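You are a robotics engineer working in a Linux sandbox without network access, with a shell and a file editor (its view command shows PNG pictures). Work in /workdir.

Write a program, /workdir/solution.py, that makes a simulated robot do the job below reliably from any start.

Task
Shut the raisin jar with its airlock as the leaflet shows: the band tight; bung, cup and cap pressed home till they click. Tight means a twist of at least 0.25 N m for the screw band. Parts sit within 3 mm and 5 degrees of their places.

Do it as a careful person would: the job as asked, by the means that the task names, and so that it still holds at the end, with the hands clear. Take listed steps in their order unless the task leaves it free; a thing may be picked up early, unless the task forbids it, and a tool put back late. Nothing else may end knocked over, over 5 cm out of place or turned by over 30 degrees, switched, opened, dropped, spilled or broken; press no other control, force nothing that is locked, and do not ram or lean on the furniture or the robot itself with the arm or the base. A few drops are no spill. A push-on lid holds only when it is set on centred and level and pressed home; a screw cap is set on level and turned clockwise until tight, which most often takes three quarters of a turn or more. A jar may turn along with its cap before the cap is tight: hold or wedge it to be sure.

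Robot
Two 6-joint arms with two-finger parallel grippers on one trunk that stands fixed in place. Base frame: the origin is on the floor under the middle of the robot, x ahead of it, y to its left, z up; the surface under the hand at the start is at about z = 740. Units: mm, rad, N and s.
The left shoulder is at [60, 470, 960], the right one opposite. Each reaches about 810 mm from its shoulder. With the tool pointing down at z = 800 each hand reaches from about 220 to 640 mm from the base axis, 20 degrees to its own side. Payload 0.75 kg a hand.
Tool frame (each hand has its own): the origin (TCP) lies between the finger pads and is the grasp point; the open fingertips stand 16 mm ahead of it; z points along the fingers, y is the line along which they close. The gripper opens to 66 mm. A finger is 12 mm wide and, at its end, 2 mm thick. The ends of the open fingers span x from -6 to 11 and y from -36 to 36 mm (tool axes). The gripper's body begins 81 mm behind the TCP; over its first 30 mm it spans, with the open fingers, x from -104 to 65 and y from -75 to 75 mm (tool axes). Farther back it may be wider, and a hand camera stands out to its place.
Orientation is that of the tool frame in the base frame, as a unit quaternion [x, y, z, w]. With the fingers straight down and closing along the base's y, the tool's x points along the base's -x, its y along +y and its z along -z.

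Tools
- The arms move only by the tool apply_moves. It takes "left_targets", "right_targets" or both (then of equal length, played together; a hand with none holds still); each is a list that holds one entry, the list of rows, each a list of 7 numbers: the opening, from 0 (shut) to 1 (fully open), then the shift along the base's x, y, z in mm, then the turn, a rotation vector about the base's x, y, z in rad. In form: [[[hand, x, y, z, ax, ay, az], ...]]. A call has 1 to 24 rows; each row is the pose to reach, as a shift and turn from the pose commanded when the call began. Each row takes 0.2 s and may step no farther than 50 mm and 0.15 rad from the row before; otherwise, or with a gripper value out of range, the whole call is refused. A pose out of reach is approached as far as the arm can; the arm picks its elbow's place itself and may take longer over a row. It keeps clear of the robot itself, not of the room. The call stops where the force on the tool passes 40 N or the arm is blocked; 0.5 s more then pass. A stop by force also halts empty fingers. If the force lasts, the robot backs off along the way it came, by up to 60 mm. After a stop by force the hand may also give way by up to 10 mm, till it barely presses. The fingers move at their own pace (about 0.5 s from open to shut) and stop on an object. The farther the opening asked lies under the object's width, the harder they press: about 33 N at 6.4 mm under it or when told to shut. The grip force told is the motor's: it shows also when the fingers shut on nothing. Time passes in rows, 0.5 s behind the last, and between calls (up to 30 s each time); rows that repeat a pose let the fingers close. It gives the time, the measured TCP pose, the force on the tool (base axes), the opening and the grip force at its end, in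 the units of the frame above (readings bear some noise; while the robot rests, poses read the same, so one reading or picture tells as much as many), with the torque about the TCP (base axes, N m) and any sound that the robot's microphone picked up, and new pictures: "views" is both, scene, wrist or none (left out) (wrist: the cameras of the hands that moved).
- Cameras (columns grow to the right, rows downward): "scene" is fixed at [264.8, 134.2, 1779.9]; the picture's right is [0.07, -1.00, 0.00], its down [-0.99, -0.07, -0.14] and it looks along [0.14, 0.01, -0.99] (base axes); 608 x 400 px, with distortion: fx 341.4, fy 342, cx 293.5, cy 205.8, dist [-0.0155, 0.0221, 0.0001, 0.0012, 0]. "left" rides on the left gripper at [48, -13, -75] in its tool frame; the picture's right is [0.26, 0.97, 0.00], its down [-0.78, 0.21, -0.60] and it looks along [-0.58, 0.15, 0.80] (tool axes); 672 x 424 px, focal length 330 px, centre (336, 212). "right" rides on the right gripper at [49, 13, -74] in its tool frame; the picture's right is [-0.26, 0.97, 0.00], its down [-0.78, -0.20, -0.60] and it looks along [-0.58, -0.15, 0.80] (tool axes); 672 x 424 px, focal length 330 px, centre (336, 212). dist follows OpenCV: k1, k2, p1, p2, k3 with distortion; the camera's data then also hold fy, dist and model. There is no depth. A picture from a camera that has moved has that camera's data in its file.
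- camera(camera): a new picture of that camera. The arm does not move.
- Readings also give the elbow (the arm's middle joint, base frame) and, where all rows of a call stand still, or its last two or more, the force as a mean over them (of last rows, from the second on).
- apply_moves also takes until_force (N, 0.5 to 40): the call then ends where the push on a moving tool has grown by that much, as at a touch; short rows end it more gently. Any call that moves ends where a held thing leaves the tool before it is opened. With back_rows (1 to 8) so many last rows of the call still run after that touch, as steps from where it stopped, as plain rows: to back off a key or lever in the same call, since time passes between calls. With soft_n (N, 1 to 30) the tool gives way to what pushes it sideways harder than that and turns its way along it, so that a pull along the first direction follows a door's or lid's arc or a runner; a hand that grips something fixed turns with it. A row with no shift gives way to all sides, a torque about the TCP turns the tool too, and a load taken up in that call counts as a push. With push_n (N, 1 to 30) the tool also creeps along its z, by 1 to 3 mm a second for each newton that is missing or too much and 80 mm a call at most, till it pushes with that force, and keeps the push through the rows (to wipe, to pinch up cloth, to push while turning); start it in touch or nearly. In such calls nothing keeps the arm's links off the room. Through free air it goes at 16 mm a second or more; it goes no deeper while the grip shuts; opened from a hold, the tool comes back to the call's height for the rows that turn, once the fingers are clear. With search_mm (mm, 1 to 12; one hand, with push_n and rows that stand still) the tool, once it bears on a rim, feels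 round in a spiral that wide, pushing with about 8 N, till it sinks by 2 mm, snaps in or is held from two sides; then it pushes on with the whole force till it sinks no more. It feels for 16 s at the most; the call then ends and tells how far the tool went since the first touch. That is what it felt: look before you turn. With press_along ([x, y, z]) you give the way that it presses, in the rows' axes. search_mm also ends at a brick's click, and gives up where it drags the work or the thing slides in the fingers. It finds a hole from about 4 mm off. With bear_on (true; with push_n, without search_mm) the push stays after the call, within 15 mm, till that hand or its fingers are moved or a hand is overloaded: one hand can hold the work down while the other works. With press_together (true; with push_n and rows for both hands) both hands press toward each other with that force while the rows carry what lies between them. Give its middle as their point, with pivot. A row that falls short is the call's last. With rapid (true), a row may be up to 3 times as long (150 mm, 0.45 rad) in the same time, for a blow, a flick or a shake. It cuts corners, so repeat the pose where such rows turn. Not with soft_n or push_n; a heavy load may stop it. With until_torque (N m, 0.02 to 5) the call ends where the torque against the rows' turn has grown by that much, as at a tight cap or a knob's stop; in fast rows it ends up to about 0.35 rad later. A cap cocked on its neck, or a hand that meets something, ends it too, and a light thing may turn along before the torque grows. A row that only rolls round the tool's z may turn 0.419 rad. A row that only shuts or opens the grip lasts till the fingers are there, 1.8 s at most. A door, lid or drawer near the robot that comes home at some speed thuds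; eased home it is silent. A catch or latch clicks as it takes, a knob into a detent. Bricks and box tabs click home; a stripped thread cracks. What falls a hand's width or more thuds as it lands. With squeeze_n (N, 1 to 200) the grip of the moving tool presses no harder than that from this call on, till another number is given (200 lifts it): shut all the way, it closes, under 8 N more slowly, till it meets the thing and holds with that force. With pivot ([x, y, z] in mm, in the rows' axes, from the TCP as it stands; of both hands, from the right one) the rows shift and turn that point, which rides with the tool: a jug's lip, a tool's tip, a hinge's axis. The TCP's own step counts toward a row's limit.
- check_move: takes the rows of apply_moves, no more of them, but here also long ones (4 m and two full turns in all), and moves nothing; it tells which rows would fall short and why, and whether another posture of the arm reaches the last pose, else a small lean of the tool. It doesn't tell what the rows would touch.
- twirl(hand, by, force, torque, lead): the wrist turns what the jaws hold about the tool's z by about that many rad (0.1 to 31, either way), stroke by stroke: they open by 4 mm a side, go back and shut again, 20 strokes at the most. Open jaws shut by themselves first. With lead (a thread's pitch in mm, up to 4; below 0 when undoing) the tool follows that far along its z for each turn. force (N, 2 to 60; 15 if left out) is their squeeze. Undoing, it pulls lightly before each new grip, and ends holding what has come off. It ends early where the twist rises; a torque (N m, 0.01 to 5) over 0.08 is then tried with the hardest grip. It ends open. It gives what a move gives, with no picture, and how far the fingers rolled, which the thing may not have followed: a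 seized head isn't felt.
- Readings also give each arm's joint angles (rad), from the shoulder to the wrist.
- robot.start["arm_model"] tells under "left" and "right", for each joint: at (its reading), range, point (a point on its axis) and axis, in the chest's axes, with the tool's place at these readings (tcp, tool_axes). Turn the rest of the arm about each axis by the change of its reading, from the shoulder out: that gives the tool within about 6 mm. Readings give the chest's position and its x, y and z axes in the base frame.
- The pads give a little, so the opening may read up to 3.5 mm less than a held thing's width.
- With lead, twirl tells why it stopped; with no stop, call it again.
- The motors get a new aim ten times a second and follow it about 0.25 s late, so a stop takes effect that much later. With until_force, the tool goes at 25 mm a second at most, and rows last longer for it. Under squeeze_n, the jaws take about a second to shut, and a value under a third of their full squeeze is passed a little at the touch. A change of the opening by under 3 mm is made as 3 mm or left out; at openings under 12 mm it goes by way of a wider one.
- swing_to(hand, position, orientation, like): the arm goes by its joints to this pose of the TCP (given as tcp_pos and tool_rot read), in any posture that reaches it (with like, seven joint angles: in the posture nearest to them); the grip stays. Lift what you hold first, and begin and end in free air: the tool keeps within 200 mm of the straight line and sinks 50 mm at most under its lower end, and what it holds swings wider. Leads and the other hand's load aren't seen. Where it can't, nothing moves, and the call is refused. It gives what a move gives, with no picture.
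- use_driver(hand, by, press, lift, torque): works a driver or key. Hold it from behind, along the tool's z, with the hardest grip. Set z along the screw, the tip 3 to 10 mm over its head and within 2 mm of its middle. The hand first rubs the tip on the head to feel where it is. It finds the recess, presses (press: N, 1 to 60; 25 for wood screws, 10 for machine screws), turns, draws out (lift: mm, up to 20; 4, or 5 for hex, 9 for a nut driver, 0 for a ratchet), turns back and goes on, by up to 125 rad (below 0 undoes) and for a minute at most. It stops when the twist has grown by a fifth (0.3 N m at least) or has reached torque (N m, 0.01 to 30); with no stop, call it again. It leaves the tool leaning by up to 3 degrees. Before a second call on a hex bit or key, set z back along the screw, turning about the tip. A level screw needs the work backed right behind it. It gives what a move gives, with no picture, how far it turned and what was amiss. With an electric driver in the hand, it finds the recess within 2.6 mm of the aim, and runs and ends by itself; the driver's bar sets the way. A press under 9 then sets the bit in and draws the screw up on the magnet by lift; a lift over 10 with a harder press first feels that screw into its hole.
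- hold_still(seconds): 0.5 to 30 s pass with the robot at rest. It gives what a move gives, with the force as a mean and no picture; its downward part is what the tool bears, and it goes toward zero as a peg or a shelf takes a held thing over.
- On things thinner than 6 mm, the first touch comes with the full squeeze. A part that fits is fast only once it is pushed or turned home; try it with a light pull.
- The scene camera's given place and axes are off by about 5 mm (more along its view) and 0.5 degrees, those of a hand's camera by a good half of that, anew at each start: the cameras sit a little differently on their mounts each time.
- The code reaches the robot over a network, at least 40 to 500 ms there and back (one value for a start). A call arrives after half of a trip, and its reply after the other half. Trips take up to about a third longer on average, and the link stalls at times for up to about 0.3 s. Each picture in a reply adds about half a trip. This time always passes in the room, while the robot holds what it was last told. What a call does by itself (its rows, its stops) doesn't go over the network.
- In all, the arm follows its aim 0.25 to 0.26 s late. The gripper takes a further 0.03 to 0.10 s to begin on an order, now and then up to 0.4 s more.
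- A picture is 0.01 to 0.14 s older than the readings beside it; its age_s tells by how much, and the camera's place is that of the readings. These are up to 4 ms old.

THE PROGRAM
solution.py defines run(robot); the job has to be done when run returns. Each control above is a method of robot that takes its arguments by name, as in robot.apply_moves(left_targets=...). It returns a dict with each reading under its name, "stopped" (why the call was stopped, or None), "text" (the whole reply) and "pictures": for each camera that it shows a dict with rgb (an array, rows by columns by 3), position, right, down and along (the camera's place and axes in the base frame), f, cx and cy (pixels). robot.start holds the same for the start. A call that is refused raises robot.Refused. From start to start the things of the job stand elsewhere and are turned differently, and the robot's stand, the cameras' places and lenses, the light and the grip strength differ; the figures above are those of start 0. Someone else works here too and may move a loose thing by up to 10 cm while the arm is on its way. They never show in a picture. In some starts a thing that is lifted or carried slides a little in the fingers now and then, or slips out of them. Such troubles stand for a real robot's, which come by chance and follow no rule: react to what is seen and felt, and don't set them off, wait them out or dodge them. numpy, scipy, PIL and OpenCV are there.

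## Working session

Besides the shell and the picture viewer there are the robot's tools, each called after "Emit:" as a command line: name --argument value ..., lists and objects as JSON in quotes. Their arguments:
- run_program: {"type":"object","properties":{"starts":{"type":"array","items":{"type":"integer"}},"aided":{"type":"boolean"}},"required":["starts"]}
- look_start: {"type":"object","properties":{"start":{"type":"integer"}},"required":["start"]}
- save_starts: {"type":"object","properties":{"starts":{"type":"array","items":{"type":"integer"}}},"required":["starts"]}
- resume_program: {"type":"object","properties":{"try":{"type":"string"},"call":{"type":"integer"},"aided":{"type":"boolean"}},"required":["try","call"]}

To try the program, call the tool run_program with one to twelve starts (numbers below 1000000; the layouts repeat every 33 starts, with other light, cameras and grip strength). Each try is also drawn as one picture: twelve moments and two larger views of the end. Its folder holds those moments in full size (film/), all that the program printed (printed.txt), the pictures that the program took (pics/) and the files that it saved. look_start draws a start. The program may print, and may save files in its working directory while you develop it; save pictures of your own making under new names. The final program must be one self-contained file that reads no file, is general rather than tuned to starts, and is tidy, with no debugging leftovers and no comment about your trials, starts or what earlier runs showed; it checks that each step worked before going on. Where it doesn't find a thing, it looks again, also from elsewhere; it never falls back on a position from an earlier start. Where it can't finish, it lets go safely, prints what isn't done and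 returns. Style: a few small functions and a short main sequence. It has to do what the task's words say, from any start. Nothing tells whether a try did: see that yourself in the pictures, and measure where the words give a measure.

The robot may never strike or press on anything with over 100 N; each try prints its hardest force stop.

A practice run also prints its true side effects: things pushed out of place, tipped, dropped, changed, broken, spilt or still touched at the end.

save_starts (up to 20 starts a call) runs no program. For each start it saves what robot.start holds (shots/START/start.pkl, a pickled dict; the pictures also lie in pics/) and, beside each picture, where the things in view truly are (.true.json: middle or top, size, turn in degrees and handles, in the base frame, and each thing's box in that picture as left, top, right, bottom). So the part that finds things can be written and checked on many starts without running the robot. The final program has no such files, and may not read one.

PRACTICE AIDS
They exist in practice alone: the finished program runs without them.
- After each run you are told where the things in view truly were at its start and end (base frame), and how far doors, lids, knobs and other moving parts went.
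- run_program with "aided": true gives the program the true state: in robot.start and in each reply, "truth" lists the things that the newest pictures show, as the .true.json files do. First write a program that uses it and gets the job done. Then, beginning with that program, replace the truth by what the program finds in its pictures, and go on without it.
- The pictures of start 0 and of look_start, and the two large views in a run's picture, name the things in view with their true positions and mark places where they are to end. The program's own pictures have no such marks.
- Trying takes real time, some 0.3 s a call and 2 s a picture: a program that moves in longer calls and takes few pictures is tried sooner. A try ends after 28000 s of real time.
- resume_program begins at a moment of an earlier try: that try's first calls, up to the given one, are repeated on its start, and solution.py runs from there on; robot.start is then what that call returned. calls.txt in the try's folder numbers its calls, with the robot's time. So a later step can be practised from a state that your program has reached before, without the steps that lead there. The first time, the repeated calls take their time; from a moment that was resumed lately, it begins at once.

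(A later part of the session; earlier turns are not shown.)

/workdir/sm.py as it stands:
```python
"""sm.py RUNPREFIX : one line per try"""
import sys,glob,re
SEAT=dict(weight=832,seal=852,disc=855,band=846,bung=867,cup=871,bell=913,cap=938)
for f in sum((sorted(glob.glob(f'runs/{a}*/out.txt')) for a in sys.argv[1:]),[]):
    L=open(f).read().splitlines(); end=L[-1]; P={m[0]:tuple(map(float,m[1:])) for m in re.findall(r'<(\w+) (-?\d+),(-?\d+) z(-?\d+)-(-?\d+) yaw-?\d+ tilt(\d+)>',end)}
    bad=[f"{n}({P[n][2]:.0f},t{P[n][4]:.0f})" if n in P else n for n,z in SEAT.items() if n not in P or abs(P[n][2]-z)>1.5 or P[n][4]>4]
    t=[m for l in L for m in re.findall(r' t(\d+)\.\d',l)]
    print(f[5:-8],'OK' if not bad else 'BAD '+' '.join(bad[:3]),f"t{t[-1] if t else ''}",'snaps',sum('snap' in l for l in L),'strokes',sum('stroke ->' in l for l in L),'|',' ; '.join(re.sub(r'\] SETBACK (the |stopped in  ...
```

Emit:
run_program --starts '[31,72,239,273,97,163,196,114]' --aided true

```text
start 31: the program ran to its end; ended at 847 s after 494 calls; force stops 0; side effects: none; picture: runs/042_start31/film.png
truly, at the start (base frame, mm): raisin jar middle [601.0, 272.0, 799.0], turned 153.0 degrees; stoneware weight middle [542.0, 47.0, 752.0], turned 125.0 degrees; jar seal middle [665.0, 144.0, 745.0], turned -81.0 degrees; lid disc middle [435.0, 190.0, 750.0], turned -55.0 degrees; airlock bell middle [489.0, -121.0, 755.0], turned -60.0 degrees; screw band middle [426.0, -82.0, 750.0], turned -90.0 degrees; bored bung middle [540.0, 126.0, 749.0], turned -136.0 degrees; airlock cup middle [673.0, -64.0, 756.0], turned 135.0 degrees; vent cap middle [430.0, 26.0, 746.0], turned 111.0 degrees; airlock block middle [590.0, -70.0, 750.0], turned -90.0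 degrees; dried starter pack middle [385.0, 375.0, 748.0], turned -4.0 degrees; salt pack middle [495.0, 375.0, 748.0], turned 5.0 degrees
truly, at the end (base frame, mm): raisin jar middle [480.0, 272.0, 799.0], turned 58.0 degrees; stoneware weight middle [479.0, 272.0, 844.0], turned 49.0 degrees; lid disc middle [479.0, 273.0, 866.0], turned -174.0 degrees; airlock bell middle [489.0, -121.0, 755.0], turned -60.0 degrees; screw band middle [480.0, 272.0, 857.0], turned 54.0 degrees; bored bung middle [479.0, 273.0, 876.0], turned -137.0 degrees; airlock cup middle [673.0, -64.0, 756.0], turned 135.0 degrees; vent cap middle [430.0, 26.0, 746.0], turned 111.0 degrees; mill deck middle [540.0, -492.0, 758.0], turned -90.0 degrees; deck rest middle [540.0, -492.0, 746.0], turned -90.0 degrees; notched side panel middle [664.0, -502.0, 783.0], turned -90.0 degrees
truly, parts that move: brown mailer right front ear turns from 90 (shut) to 0 (open) degrees: -0 at the start, -0 to -0 on the way, -0 at the end; brown mailer front wall turns from 90 (shut) to 0 (open) degrees: 0 at the start, 0 to 0 on the way, 0 at the end; brown mailer right outer wall turns from 90 (shut) to 0 (open) degrees: -0 at the start, -0 to -0 on the way, -0 at the end; brown mailer right wall top turns from 90 (shut) to 0 (open) degrees: -0 at the start, -0 to -0 on the way, -0 at the end; brown mailer right inner wall turns from 90 (shut) to 0 (open) degrees: -0 at the start, -0 to -0 on the way, -0 at the end; brown mailer left front ear turns from 90 (shut) to 0 (open) degrees: -0 at the start, -0 to -0 on the way, -0 at the end; brown mailer left outer wall turns from 90 (shut) to 0 (open) degrees: -0 at the start, -0 to -0 on the way, -0 at the end; brown mailer right back ear turns from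 90 (shut) to 0 (open) degrees: 0 at the start, 0 to 0 on the way, 0 at the end
the cup cannot be reached
the cup cannot be reached
the cup cannot be reached
the cup cannot be reached
the cup cannot be reached
the cup cannot be reached
the cup cannot be reached
the cup cannot be reached
Not done: cup, bell, cap

start 72: the program ran to its end; ended at 1611 s after 884 calls; force stops 0; side effects: none; picture: runs/042_start72/film.png
truly, at the start (base frame, mm): raisin jar middle [485.0, 119.0, 799.0], turned -158.0 degrees; stoneware weight middle [404.0, 302.0, 752.0], turned 63.0 degrees; jar seal middle [485.0, 245.0, 745.0], turned -38.0 degrees; lid disc middle [601.0, 131.0, 750.0], turned -8.0 degrees; airlock bell middle [341.0, -88.0, 755.0], turned 160.0 degrees; screw band middle [423.0, -131.0, 750.0], turned 96.0 degrees; bored bung middle [414.0, 200.0, 749.0], turned -176.0 degrees; airlock cup middle [561.0, 17.0, 756.0], turned -28.0 degrees; vent cap middle [340.0, 58.0, 746.0], turned 57.0 degrees; airlock block middle [590.0, -70.0, 750.0], turned -90.0 degrees; dried starter pack middle [385.0, 375.0, 748.0], turned -4.0 degrees; salt pack middle [495.0, 375.0, 748.0], turned 5.0 degrees; brown mailer right inner wall middle [451.0, 479.0, 741.0], turned to -0.0 degrees (shut 90.0, open 0.0); brown mailer right wall top middle [451.0, 512.0, 741.0], turned to -0.0 degrees (shut 90.0, open 0.0); malt tin middle [595.0, 380.0, 748.0], turned -90.0 degrees
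truly, at the end (base frame, mm): raisin jar middle [478.0, 136.0, 799.0], turned 113.0 degrees; lid disc middle [478.0, 135.0, 866.0], turned -54.0 degrees; airlock bell middle [477.0, 133.0, 928.0], turned 172.0 degrees; screw band middle [478.0, 136.0, 857.0], turned -108.0 degrees; bored bung middle [478.0, 135.0, 876.0], turned 147.0 degrees; airlock cup middle [478.0, 135.0, 909.0], turned 36.0 degrees; vent cap middle [478.0, 135.0, 944.0], turned 56.0 degrees; mill deck middle [540.0, -492.0, 758.0], turned -90.0 degrees; deck rest middle [540.0, -492.0, 746.0], turned -90.0 degrees; notched side panel middle [664.0, -502.0, 783.0], turned -90.0 degrees
truly, parts that move: brown mailer right inner wall turns from 90 (shut) to 0 (open) degrees: -0 at the start, -0 to -0 on the way, -0 at the end; brown mailer right wall top turns from 90 (shut) to 0 (open) degrees: -0 at the start, -0 to -0 on the way, -0 at the end; brown mailer right front ear turns from 90 (shut) to 0 (open) degrees: -0 at the start, -0 to -0 on the way, -0 at the end; brown mailer front wall turns from 90 (shut) to 0 (open) degrees: 0 at the start, 0 to 0 on the way, 0 at the end; brown mailer right outer wall turns from 90 (shut) to 0 (open) degrees: -0 at the start, -0 to -0 on the way, -0 at the end; brown mailer left front ear turns from 90 (shut) to 0 (open) degrees: -0 at the start, -0 to -0 on the way, -0 at the end; brown mailer right back ear turns from 90 (shut) to 0 (open) degrees: 0 at the start, 0 to 0 on the way, 0 at the end; brown mailer left outer wall turns from 90 (shut) to 0 (open) degrees: -0 at the start, -0 to -0 on the way, -0 at the end
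the jar is not where it was
the cup lies another way
the jar is not where it was
the jar is not where it was
the jar is not where it was
the jar is not where it was

start 239: the program ran to its end; ended at 1331 s after 724 calls; force stops 0; side effects: none; picture: runs/042_start239/film.png
truly, at the start (base frame, mm): raisin jar middle [625.0, 128.0, 799.0], turned -92.0 degrees; stoneware weight middle [606.0, 13.0, 752.0], turned 5.0 degrees; jar seal middle [395.0, 220.0, 745.0], turned 35.0 degrees; lid disc middle [513.0, 160.0, 750.0], turned -9.0 degrees; airlock bell middle [433.0, -180.0, 755.0], turned 61.0 degrees; screw band middle [511.0, -129.0, 750.0], turned -83.0 degrees; bored bung middle [412.0, -51.0, 749.0], turned -133.0 degrees; airlock cup middle [524.0, 22.0, 756.0], turned 97.0 degrees; vent cap middle [349.0, -138.0, 746.0], turned 78.0 degrees; dried starter pack middle [385.0, 325.0, 748.0], turned -4.0 degrees; salt pack middle [495.0, 325.0, 748.0], turned 5.0 degrees; airlock block middle [590.0, -120.0, 750.0], turned -90.0 degrees; malt tin middle [595.0, 330.0, 748.0], turned -90.0 degrees; brown mailer right inner wall middle [451.0, 429.0, 741.0], turned to -0.0 degrees (shut 90.0, open 0.0); brown mailer right wall top middle [451.0, 462.0, 741.0], turned to -0.0 degrees (shut 90.0, open 0.0); brown mailer right outer wall middle [451.0, 496.0, 741.0], turned to -0.0 degrees (shut 90.0, open 0.0)
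truly, at the end (base frame, mm): raisin jar middle [369.0, 75.0, 799.0], turned -144.0 degrees; stoneware weight middle [369.0, 73.0, 844.0], turned -90.0 degrees; lid disc middle [369.0, 75.0, 866.0], turned -80.0 degrees; airlock bell middle [368.0, 78.0, 928.0], turned 76.0 degrees; screw band middle [369.0, 75.0, 857.0], turned 83.0 degrees; bored bung middle [369.0, 75.0, 876.0], turned -120.0 degrees; airlock cup middle [369.0, 75.0, 909.0], turned 75.0 degrees; vent cap middle [369.0, 75.0, 944.0], turned -149.0 degrees; mill deck middle [540.0, -543.0, 758.0], turned -90.0 degrees; deck rest middle [540.0, -543.0, 746.0], turned -90.0 degrees; notched side panel middle [664.0, -552.0, 783.0], turned -90.0 degrees
truly, parts that move: brown mailer right inner wall turns from 90 (shut) to 0 (open) degrees: -0 at the start, -0 to -0 on the way, -0 at the end; brown mailer right wall top turns from 90 (shut) to 0 (open) degrees: -0 at the start, -0 to -0 on the way, -0 at the end; brown mailer right outer wall turns from 90 (shut) to 0 (open) degrees: -0 at the start, -0 to -0 on the way, -0 at the end; brown mailer right front ear turns from 90 (shut) to 0 (open) degrees: -0 at the start, -0 to -0 on the way, -0 at the end; brown mailer front wall turns from 90 (shut) to 0 (open) degrees: 0 at the start, 0 to 0 on the way, 0 at the end; brown mailer left front ear turns from 90 (shut) to 0 (open) degrees: -0 at the start, -0 to -0 on the way, -0 at the end; brown mailer left outer wall turns from 90 (shut) to 0 (open) degrees: -0 at the start, -0 to -0 on the way, -0 at the end; brown mailer left wall top turns from 90 (shut) to 0 (open) degrees: -0 at the start, -0 to -0 on the way, -0 at the end
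the weight is not where it seemed to be
the jar is not where it was

start 273: the program ran to its end; ended at 1245 s after 702 calls; force stops 0; side effects: none; picture: runs/042_start273/film.png
truly, at the start (base frame, mm): raisin jar middle [436.0, -159.0, 799.0], turned 73.0 degrees; stoneware weight middle [495.0, -33.0, 752.0], turned -13.0 degrees; jar seal middle [300.0, 8.0, 745.0], turned -87.0 degrees; lid disc middle [548.0, -103.0, 750.0], turned 2.0 degrees; airlock bell middle [375.0, -334.0, 755.0], turned 55.0 degrees; screw band middle [337.0, -167.0, 750.0], turned -175.0 degrees; bored bung middle [555.0, -242.0, 749.0], turned 54.0 degrees; airlock cup middle [487.0, 58.0, 756.0], turned -18.0 degrees; vent cap middle [237.0, -89.0, 746.0], turned 64.0 degrees; brown mailer left back ear middle [432.0, 582.0, 741.0], turned to 0.0 degrees (shut 90.0, open 0.0); brown mailer left outer wall middle [351.0, 594.0, 741.0], turned to -0.0 degrees (shut 90.0, open 0.0); brown mailer left wall top middle [351.0, 628.0, 741.0], turned to -0.0 degrees (shut 90.0, open 0.0); brown mailer left inner wall middle [351.0, 661.0, 741.0], turned to -0.0 degrees (shut 90.0, open 0.0); brown mailer left lid wing middle [513.0, 574.0, 741.0], turned to 0.0 degrees (shut 90.0, open 0.0); brown mailer back wall middle [433.0, 470.0, 741.0], turned to -0.0 degrees (shut 90.0, open 0.0); brown mailer middle [351.0, 470.0, 741.0], turned -90.0 degrees
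truly, at the end (base frame, mm): raisin jar middle [420.0, -174.0, 799.0], turned 26.0 degrees; stoneware weight middle [422.0, -173.0, 844.0], turned 0.0 degrees; lid disc middle [421.0, -174.0, 866.0], turned -103.0 degrees; airlock bell middle [422.0, -173.0, 928.0], turned -134.0 degrees; screw band middle [420.0, -174.0, 857.0], turned 169.0 degrees; bored bung middle [421.0, -174.0, 876.0], turned -13.0 degrees; airlock cup middle [421.0, -174.0, 909.0], turned 124.0 degrees; vent cap middle [421.0, -174.0, 944.0], turned 103.0 degrees; mill deck middle [440.0, -693.0, 758.0], turned -90.0 degrees; deck rest middle [440.0, -693.0, 746.0], turned -90.0 degrees; notched side panel middle [564.0, -702.0, 783.0], turned -90.0 degrees; plain back panel middle [600.0, -702.0, 783.0], turned -90.0 degrees; panel rack middle [600.0, -702.0, 750.0], turned -90.0 degrees; notched side panel middle [636.0, -702.0, 783.0], turned -90.0 degrees; airlock block middle [490.0, -270.0, 750.0], turned -90.0 degrees
truly, parts that move: brown mailer left back ear turns from 90 (shut) to 0 (open) degrees: 0 at the start, 0 to 0 on the way, 0 at the end; brown mailer left outer wall turns from 90 (shut) to 0 (open) degrees: -0 at the start, -0 to -0 on the way, -0 at the end; brown mailer left wall top turns from 90 (shut) to 0 (open) degrees: -0 at the start, -0 to -0 on the way, -0 at the end; brown mailer left inner wall turns from 90 (shut) to 0 (open) degrees: -0 at the start, -0 to -0 on the way, -0 at the end; brown mailer left lid wing turns from 90 (shut) to 0 (open) degrees: 0 at the start, 0 to 0 on the way, 0 at the end; brown mailer back wall turns from 90 (shut) to 0 (open) degrees: -0 at the start, -0 to -0 on the way, -0 at the end; brown mailer front wall turns from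 90 (shut) to 0 (open) degrees: 0 at the start, 0 to 0 on the way, 0 at the end; brown mailer lid turns from 90 (shut) to 0 (open) degrees: -0 at the start, -0 to -0 on the way, -0 at the end
the cap cannot be reached

start 97: the program ran to its end; ended at 729 s after 431 calls; force stops 0; side effects: none; picture: runs/042_start97/film.png
truly, at the start (base frame, mm): raisin jar middle [601.0, 272.0, 799.0], turned 153.0 degrees; stoneware weight middle [542.0, 47.0, 752.0], turned 125.0 degrees; jar seal middle [665.0, 144.0, 745.0], turned -81.0 degrees; lid disc middle [435.0, 190.0, 750.0], turned -55.0 degrees; airlock bell middle [489.0, -121.0, 755.0], turned -60.0 degrees; screw band middle [426.0, -82.0, 750.0], turned -90.0 degrees; bored bung middle [540.0, 126.0, 749.0], turned -136.0 degrees; airlock cup middle [673.0, -64.0, 756.0], turned 135.0 degrees; vent cap middle [430.0, 26.0, 746.0], turned 111.0 degrees; dried starter pack middle [385.0, 375.0, 748.0], turned -4.0 degrees; salt pack middle [495.0, 375.0, 748.0], turned 5.0 degrees; malt tin middle [595.0, 380.0, 748.0], turned -90.0 degrees; airlock block middle [590.0, -70.0, 750.0], turned -90.0 degrees; brown mailer right inner wall middle [451.0, 479.0, 741.0], turned to -0.0 degrees (shut 90.0, open 0.0); brown mailer right wall top middle [451.0, 512.0, 741.0], turned to -0.0 degrees (shut 90.0, open 0.0); brown mailer right outer wall middle [451.0, 546.0, 741.0], turned to -0.0 degrees (shut 90.0, open 0.0)
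truly, at the end (base frame, mm): raisin jar middle [480.0, 283.0, 799.0], turned 91.0 degrees; lid disc middle [480.0, 283.0, 866.0], turned -158.0 degrees; airlock bell middle [489.0, -121.0, 755.0], turned -60.0 degrees; screw band middle [480.0, 283.0, 857.0], turned 56.0 degrees; bored bung middle [480.0, 283.0, 876.0], turned -137.0 degrees; airlock cup middle [678.0, -60.0, 756.0], turned 46.0 degrees; vent cap middle [430.0, 26.0, 746.0], turned 111.0 degrees; brown mailer right front ear middle [370.0, 558.0, 741.0], turned to -0.0 degrees (shut 90.0, open 0.0); brown mailer front wall middle [369.0, 670.0, 741.0], turned to 0.0 degrees (shut 90.0, open 0.0); brown mailer right outer wall middle [451.0, 546.0, 741.0], turned to -0.0 degrees (shut 90.0, open 0.0); brown mailer right wall top middle [451.0, 512.0, 741.0], turned to -0.0 degrees (shut 90.0, open 0.0); brown mailer right inner wall middle [451.0, 479.0, 741.0], turned to -0.0 degrees (shut 90.0, open 0.0); brown mailer middle [451.0, 670.0, 741.0], turned -90.0 degrees; dried starter pack middle [385.0, 375.0, 748.0], turned -4.0 degrees; mill deck middle [540.0, -492.0, 758.0], turned -90.0 degrees; brown mailer right back ear middle [531.0, 558.0, 741.0], turned to 0.0 degrees (shut 90.0, open 0.0)
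truly, parts that move: brown mailer right inner wall turns from 90 (shut) to 0 (open) degrees: -0 at the start, -0 to -0 on the way, -0 at the end; brown mailer right wall top turns from 90 (shut) to 0 (open) degrees: -0 at the start, -0 to -0 on the way, -0 at the end; brown mailer right outer wall turns from 90 (shut) to 0 (open) degrees: -0 at the start, -0 to -0 on the way, -0 at the end; brown mailer right front ear turns from 90 (shut) to 0 (open) degrees: -0 at the start, -0 to -0 on the way, -0 at the end; brown mailer front wall turns from 90 (shut) to 0 (open) degrees: 0 at the start, 0 to 0 on the way, 0 at the end; brown mailer right back ear turns from 90 (shut) to 0 (open) degrees: 0 at the start, 0 to 0 on the way, 0 at the end; brown mailer right lid wing turns from 90 (shut) to 0 (open) degrees: 0 at the start, 0 to 0 on the way, 0 at the end; brown mailer left front ear turns from 90 (shut) to 0 (open) degrees: -0 at the start, -0 to -0 on the way, -0 at the end
the seal is not where it seemed to be
the cup cannot be reached
the cup cannot be reached
the cup cannot be reached
the fingers missed the cup
the cup cannot be reached
the cup cannot be reached
the cup cannot be reached
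the cup cannot be reached
Not done: cup, bell, cap

start 163: the program ran to its end; ended at 1114 s after 523 calls; force stops 0; side effects: none; picture: runs/042_start163/film.png
truly, at the start (base frame, mm): raisin jar middle [602.0, 272.0, 799.0], turned 153.0 degrees; stoneware weight middle [542.0, 47.0, 752.0], turned 125.0 degrees; jar seal middle [665.0, 144.0, 745.0], turned -81.0 degrees; lid disc middle [435.0, 190.0, 750.0], turned -55.0 degrees; airlock bell middle [489.0, -122.0, 755.0], turned -60.0 degrees; screw band middle [426.0, -82.0, 750.0], turned -90.0 degrees; bored bung middle [540.0, 125.0, 749.0], turned -136.0 degrees; airlock cup middle [673.0, -64.0, 756.0], turned 135.0 degrees; vent cap middle [430.0, 26.0, 746.0], turned 111.0 degrees; dried starter pack middle [385.0, 375.0, 748.0], turned -4.0 degrees; airlock block middle [590.0, -70.0, 750.0], turned -90.0 degrees; salt pack middle [495.0, 375.0, 748.0], turned 5.0 degrees; brown mailer right inner wall middle [451.0, 479.0, 741.0], turned to -0.0 degrees (shut 90.0, open 0.0); malt tin middle [595.0, 380.0, 748.0], turned -90.0 degrees; brown mailer right wall top middle [451.0, 512.0, 741.0], turned to -0.0 degrees (shut 90.0, open 0.0); brown mailer right front ear middle [370.0, 558.0, 741.0], turned to -0.0 degrees (shut 90.0, open 0.0)
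truly, at the end (base frame, mm): raisin jar middle [441.0, 290.0, 799.0], turned -80.0 degrees; lid disc middle [441.0, 291.0, 866.0], turned 34.0 degrees; airlock bell middle [489.0, -122.0, 755.0], turned -60.0 degrees; screw band middle [441.0, 290.0, 857.0], turned -113.0 degrees; bored bung middle [441.0, 291.0, 876.0], turned -142.0 degrees; airlock cup middle [673.0, -64.0, 756.0], turned 135.0 degrees; vent cap middle [430.0, 26.0, 746.0], turned 111.0 degrees; brown mailer right wall top middle [451.0, 512.0, 741.0], turned to -0.0 degrees (shut 90.0, open 0.0); brown mailer right inner wall middle [451.0, 479.0, 741.0], turned to -0.0 degrees (shut 90.0, open 0.0); dried starter pack middle [385.0, 375.0, 748.0], turned -4.0 degrees; mill deck middle [540.0, -493.0, 758.0], turned -90.0 degrees; salt pack middle [495.0, 375.0, 748.0], turned 5.0 degrees; brown mailer right lid wing middle [614.0, 566.0, 741.0], turned to 0.0 degrees (shut 90.0, open 0.0); notched side panel middle [664.0, -502.0, 783.0], turned -90.0 degrees
truly, parts that move: brown mailer right inner wall turns from 90 (shut) to 0 (open) degrees: -0 at the start, -0 to -0 on the way, -0 at the end; brown mailer right wall top turns from 90 (shut) to 0 (open) degrees: -0 at the start, -0 to -0 on the way, -0 at the end; brown mailer right front ear turns from 90 (shut) to 0 (open) degrees: -0 at the start, -0 to -0 on the way, -0 at the end; brown mailer front wall turns from 90 (shut) to 0 (open) degrees: 0 at the start, 0 to 0 on the way, 0 at the end; brown mailer right outer wall turns from 90 (shut) to 0 (open) degrees: -0 at the start, -0 to -0 on the way, -0 at the end; brown mailer right lid wing turns from 90 (shut) to 0 (open) degrees: 0 at the start, 0 to 0 on the way, 0 at the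 end; brown mailer right back ear turns from 90 (shut) to 0 (open) degrees: 0 at the start, 0 to 0 on the way, 0 at the end
the cup cannot be reached
the cup cannot be reached
the cup cannot be reached
the cup cannot be reached
the cup cannot be reached
the cup cannot be reached
the cup cannot be reached
the cup cannot be reached
Not done: cup, bell, cap

start 196: the program ran to its end; ended at 888 s after 488 calls; force stops 0; side effects: none; picture: runs/042_start196/film.png
truly, at the start (base frame, mm): raisin jar middle [602.0, 272.0, 799.0], turned 153.0 degrees; stoneware weight middle [542.0, 47.0, 752.0], turned 125.0 degrees; jar seal middle [665.0, 144.0, 745.0], turned -81.0 degrees; lid disc middle [435.0, 190.0, 750.0], turned -55.0 degrees; airlock bell middle [489.0, -122.0, 755.0], turned -60.0 degrees; screw band middle [426.0, -82.0, 750.0], turned -90.0 degrees; bored bung middle [540.0, 125.0, 749.0], turned -136.0 degrees; airlock cup middle [673.0, -64.0, 756.0], turned 135.0 degrees; vent cap middle [430.0, 26.0, 746.0], turned 111.0 degrees; airlock block middle [590.0, -70.0, 750.0], turned -90.0 degrees; dried starter pack middle [385.0, 375.0, 748.0], turned -4.0 degrees
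truly, at the end (base frame, mm): raisin jar middle [512.0, 257.0, 799.0], turned 105.0 degrees; stoneware weight middle [512.0, 257.0, 844.0], turned 92.0 degrees; lid disc middle [512.0, 257.0, 866.0], turned -115.0 degrees; airlock bell middle [489.0, -122.0, 755.0], turned -60.0 degrees; screw band middle [512.0, 257.0, 857.0], turned 62.0 degrees; bored bung middle [512.0, 257.0, 876.0], turned -164.0 degrees; airlock cup middle [686.0, -53.0, 756.0], turned 46.0 degrees; vent cap middle [430.0, 26.0, 746.0], turned 111.0 degrees; brown mailer right inner wall middle [451.0, 479.0, 741.0], turned to -0.0 degrees (shut 90.0, open 0.0); dried starter pack middle [385.0, 375.0, 748.0], turned -4.0 degrees; mill deck middle [540.0, -493.0, 758.0], turned -90.0 degrees; salt pack middle [495.0, 375.0, 748.0], turned 5.0 degrees; brown mailer right lid wing middle [614.0, 566.0, 741.0], turned to 0.0 degrees (shut 90.0, open 0.0); notched side panel middle [664.0, -502.0, 783.0], turned -90.0 degrees
truly, parts that move: brown mailer right front ear turns from 90 (shut) to 0 (open) degrees: -0 at the start, -0 to -0 on the way, -0 at the end; brown mailer front wall turns from 90 (shut) to 0 (open) degrees: 0 at the start, 0 to 0 on the way, 0 at the end; brown mailer right outer wall turns from 90 (shut) to 0 (open) degrees: -0 at the start, -0 to -0 on the way, -0 at the end; brown mailer right wall top turns from 90 (shut) to 0 (open) degrees: -0 at the start, -0 to -0 on the way, -0 at the end; brown mailer right inner wall turns from 90 (shut) to 0 (open) degrees: -0 at the start, -0 to -0 on the way, -0 at the end; brown mailer right back ear turns from 90 (shut) to 0 (open) degrees: 0 at the start, 0 to 0 on the way, 0 at the end; brown mailer right lid wing turns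 from 90 (shut) to 0 (open) degrees: 0 at the start, 0 to 0 on the way, 0 at the end; brown mailer back wall turns from 90 (shut) to 0 (open) degrees: -0 at the start, -0 to -0 on the way, -0 at the end
the jar is not where it seemed to be
stopped in row 5 (left hand): the held thing left the tool
the fingers missed the cup
the cup cannot be reached
the cup cannot be reached
the cup cannot be reached
the cup cannot be reached
the cup cannot be reached
the cup cannot be reached
the cup cannot be reached
Not done: cup, bell, cap

start 114: the program ran to its end; ended at 1178 s after 647 calls; force stops 0; side effects: none; picture: runs/042_start114/film.png
truly, at the start (base frame, mm): raisin jar middle [538.0, -164.0, 799.0], turned 128.0 degrees; stoneware weight middle [438.0, 7.0, 752.0], turned 175.0 degrees; jar seal middle [359.0, -265.0, 745.0], turned 10.0 degrees; lid disc middle [620.0, 53.0, 750.0], turned 23.0 degrees; airlock bell middle [483.0, -75.0, 755.0], turned -98.0 degrees; screw band middle [478.0, -318.0, 750.0], turned 66.0 degrees; bored bung middle [442.0, -145.0, 749.0], turned 69.0 degrees; airlock cup middle [674.0, -59.0, 756.0], turned 85.0 degrees; vent cap middle [364.0, -84.0, 746.0], turned 26.0 degrees; dried starter pack middle [385.0, 175.0, 748.0], turned -4.0 degrees; airlock block middle [590.0, -270.0, 750.0], turned -90.0 degrees; salt pack middle [495.0, 175.0, 748.0], turned 5.0 degrees; brown mailer right inner wall middle [451.0, 279.0, 741.0], turned to -0.0 degrees (shut 90.0, open 0.0)
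truly, at the end (base frame, mm): raisin jar middle [422.0, -181.0, 799.0], turned 65.0 degrees; lid disc middle [422.0, -180.0, 866.0], turned -60.0 degrees; screw band middle [422.0, -181.0, 857.0], turned -62.0 degrees; bored bung middle [422.0, -180.0, 876.0], turned 71.0 degrees; airlock cup middle [422.0, -180.0, 909.0], turned -85.0 degrees; vent cap middle [422.0, -180.0, 944.0], turned 82.0 degrees; brown mailer middle [451.0, 470.0, 741.0], turned -90.0 degrees; brown mailer right front ear middle [370.0, 358.0, 741.0], turned to -0.0 degrees (shut 90.0, open 0.0); brown mailer back wall middle [533.0, 470.0, 741.0], turned to -0.0 degrees (shut 90.0, open 0.0); brown mailer right outer wall middle [451.0, 346.0, 741.0], turned to -0.0 degrees (shut 90.0, open 0.0); mill deck middle [540.0, -693.0, 758.0], turned -90.0 degrees; brown mailer right wall top middle [451.0, 312.0, 741.0], turned to -0.0 degrees (shut 90.0, open 0.0); brown mailer right back ear middle [532.0, 358.0, 741.0], turned to 0.0 degrees (shut 90.0, open 0.0); brown mailer right inner wall middle [451.0, 279.0, 741.0], turned to -0.0 degrees (shut 90.0, open 0.0); brown mailer lid middle [613.0, 470.0, 741.0], turned to -0.0 degrees (shut 90.0, open 0.0)
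truly, parts that move: brown mailer right inner wall turns from 90 (shut) to 0 (open) degrees: -0 at the start, -0 to -0 on the way, -0 at the end; brown mailer left front ear turns from 90 (shut) to 0 (open) degrees: -0 at the start, -0 to -0 on the way, -0 at the end; brown mailer front wall turns from 90 (shut) to 0 (open) degrees: 0 at the start, 0 to 0 on the way, 0 at the end; brown mailer left outer wall turns from 90 (shut) to 0 (open) degrees: -0 at the start, -0 to -0 on the way, -0 at the end; brown mailer left wall top turns from 90 (shut) to 0 (open) degrees: -0 at the start, -0 to -0 on the way, -0 at the end; brown mailer left inner wall turns from 90 (shut) to 0 (open) degrees: -0 at the start, -0 to -0 on the way, -0 at the end; brown mailer right front ear turns from 90 (shut) to 0 (open) degrees: -0 at the start, -0 to -0 on the way, -0 at the end; brown mailer right wall top turns from 90 (shut) to 0 (open) degrees: -0 at the start, -0 to -0 on the way, -0 at the end
```

```bash
cd /workdir && ls runs | tail -1; R=$(ls runs | tail -1 | cut -c1-3); python3 sm.py $R | cut -c1-260
```

```text
042_start97
042_start114 OK t1170 snaps 4 strokes 6 | 
042_start163 BAD cup(740,t90) bell(740,t0) cap(740,t0) t1083 snaps 1 strokes 10 | 516 cup cannot be reached ; 517 cup cannot be reached ; 518 cup cannot be reached ; 519 cup cannot be reached ; 520 cup cannot be reached ; 521 cup cannot be reached ; 522 cup ca
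042_start196 BAD cup(734,t90) bell(740,t0) cap(740,t0) t862 snaps 1 strokes 4 | 10 jar is not where it seemed to be ; 27 (left hand): the held thing left the tool ; 477 fingers missed the cup ; 482 cup cannot be reached ; 483 cup cannot be reached ; 484 cup ca
042_start239 OK t1319 snaps 3 strokes 4 | 119 weight is not where it seemed to be ; 642 jar is not where it was
042_start273 OK t1237 snaps 4 strokes 5 | 647 cap cannot be reached
042_start31 BAD cup(740,t90) bell(740,t0) cap(740,t0) t820 snaps 1 strokes 6 | 487 cup cannot be reached ; 488 cup cannot be reached ; 489 cup cannot be reached ; 490 cup cannot be reached ; 491 cup cannot be reached ; 492 cup cannot be reached ; 493 cup canno
042_start72 OK t1599 snaps 3 strokes 6 | 246 jar is not where it was ; 554 cup lies another way ; 575 jar is not where it was ; 607 jar is not where it was ; 644 jar is not where it was ; 679 jar is not where it was
042_start97 BAD cup(735,t90) bell(740,t0) cap(740,t0) t711 snaps 1 strokes 3 | 76 seal is not where it seemed to be ; 383 cup cannot be reached ; 384 cup cannot be reached ; 408 cup cannot be reached ; 423 fingers missed the cup ; 428 cup cannot be reached ; 4
```

```bash
cd /workdir; wc -l src/*.py; cat build.sh
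```

```text
  166 src/a_motion.py
   30 src/b_parts.py
   53 src/c_view.py
   57 src/d_find.py
  131 src/e_fit.py
   79 src/f_hand.py
   77 src/g_plan.py
  172 src/h_bench.py
  303 src/i_grasp.py
  360 src/j_steps.py
 1428 total
#!/bin/bash
# build.sh final | dev | resume RUN CALL
cd /workdir; cat src/[a-z]_*.py > tmp/clean.py; cp tmp/clean.py solution.py
[ "$1" = final ] && exit
[ -f src/zz.py ] && cat src/zz.py >> solution.py
R=None; [ "$1" = resume ] && R="('$2', $3)"
cat >> solution.py <<F


import sys; sys.path.insert(0, '/workdir')
import harness
_run = run
def run(robot): harness.drive(globals(), _run, robot, $R)
F
```

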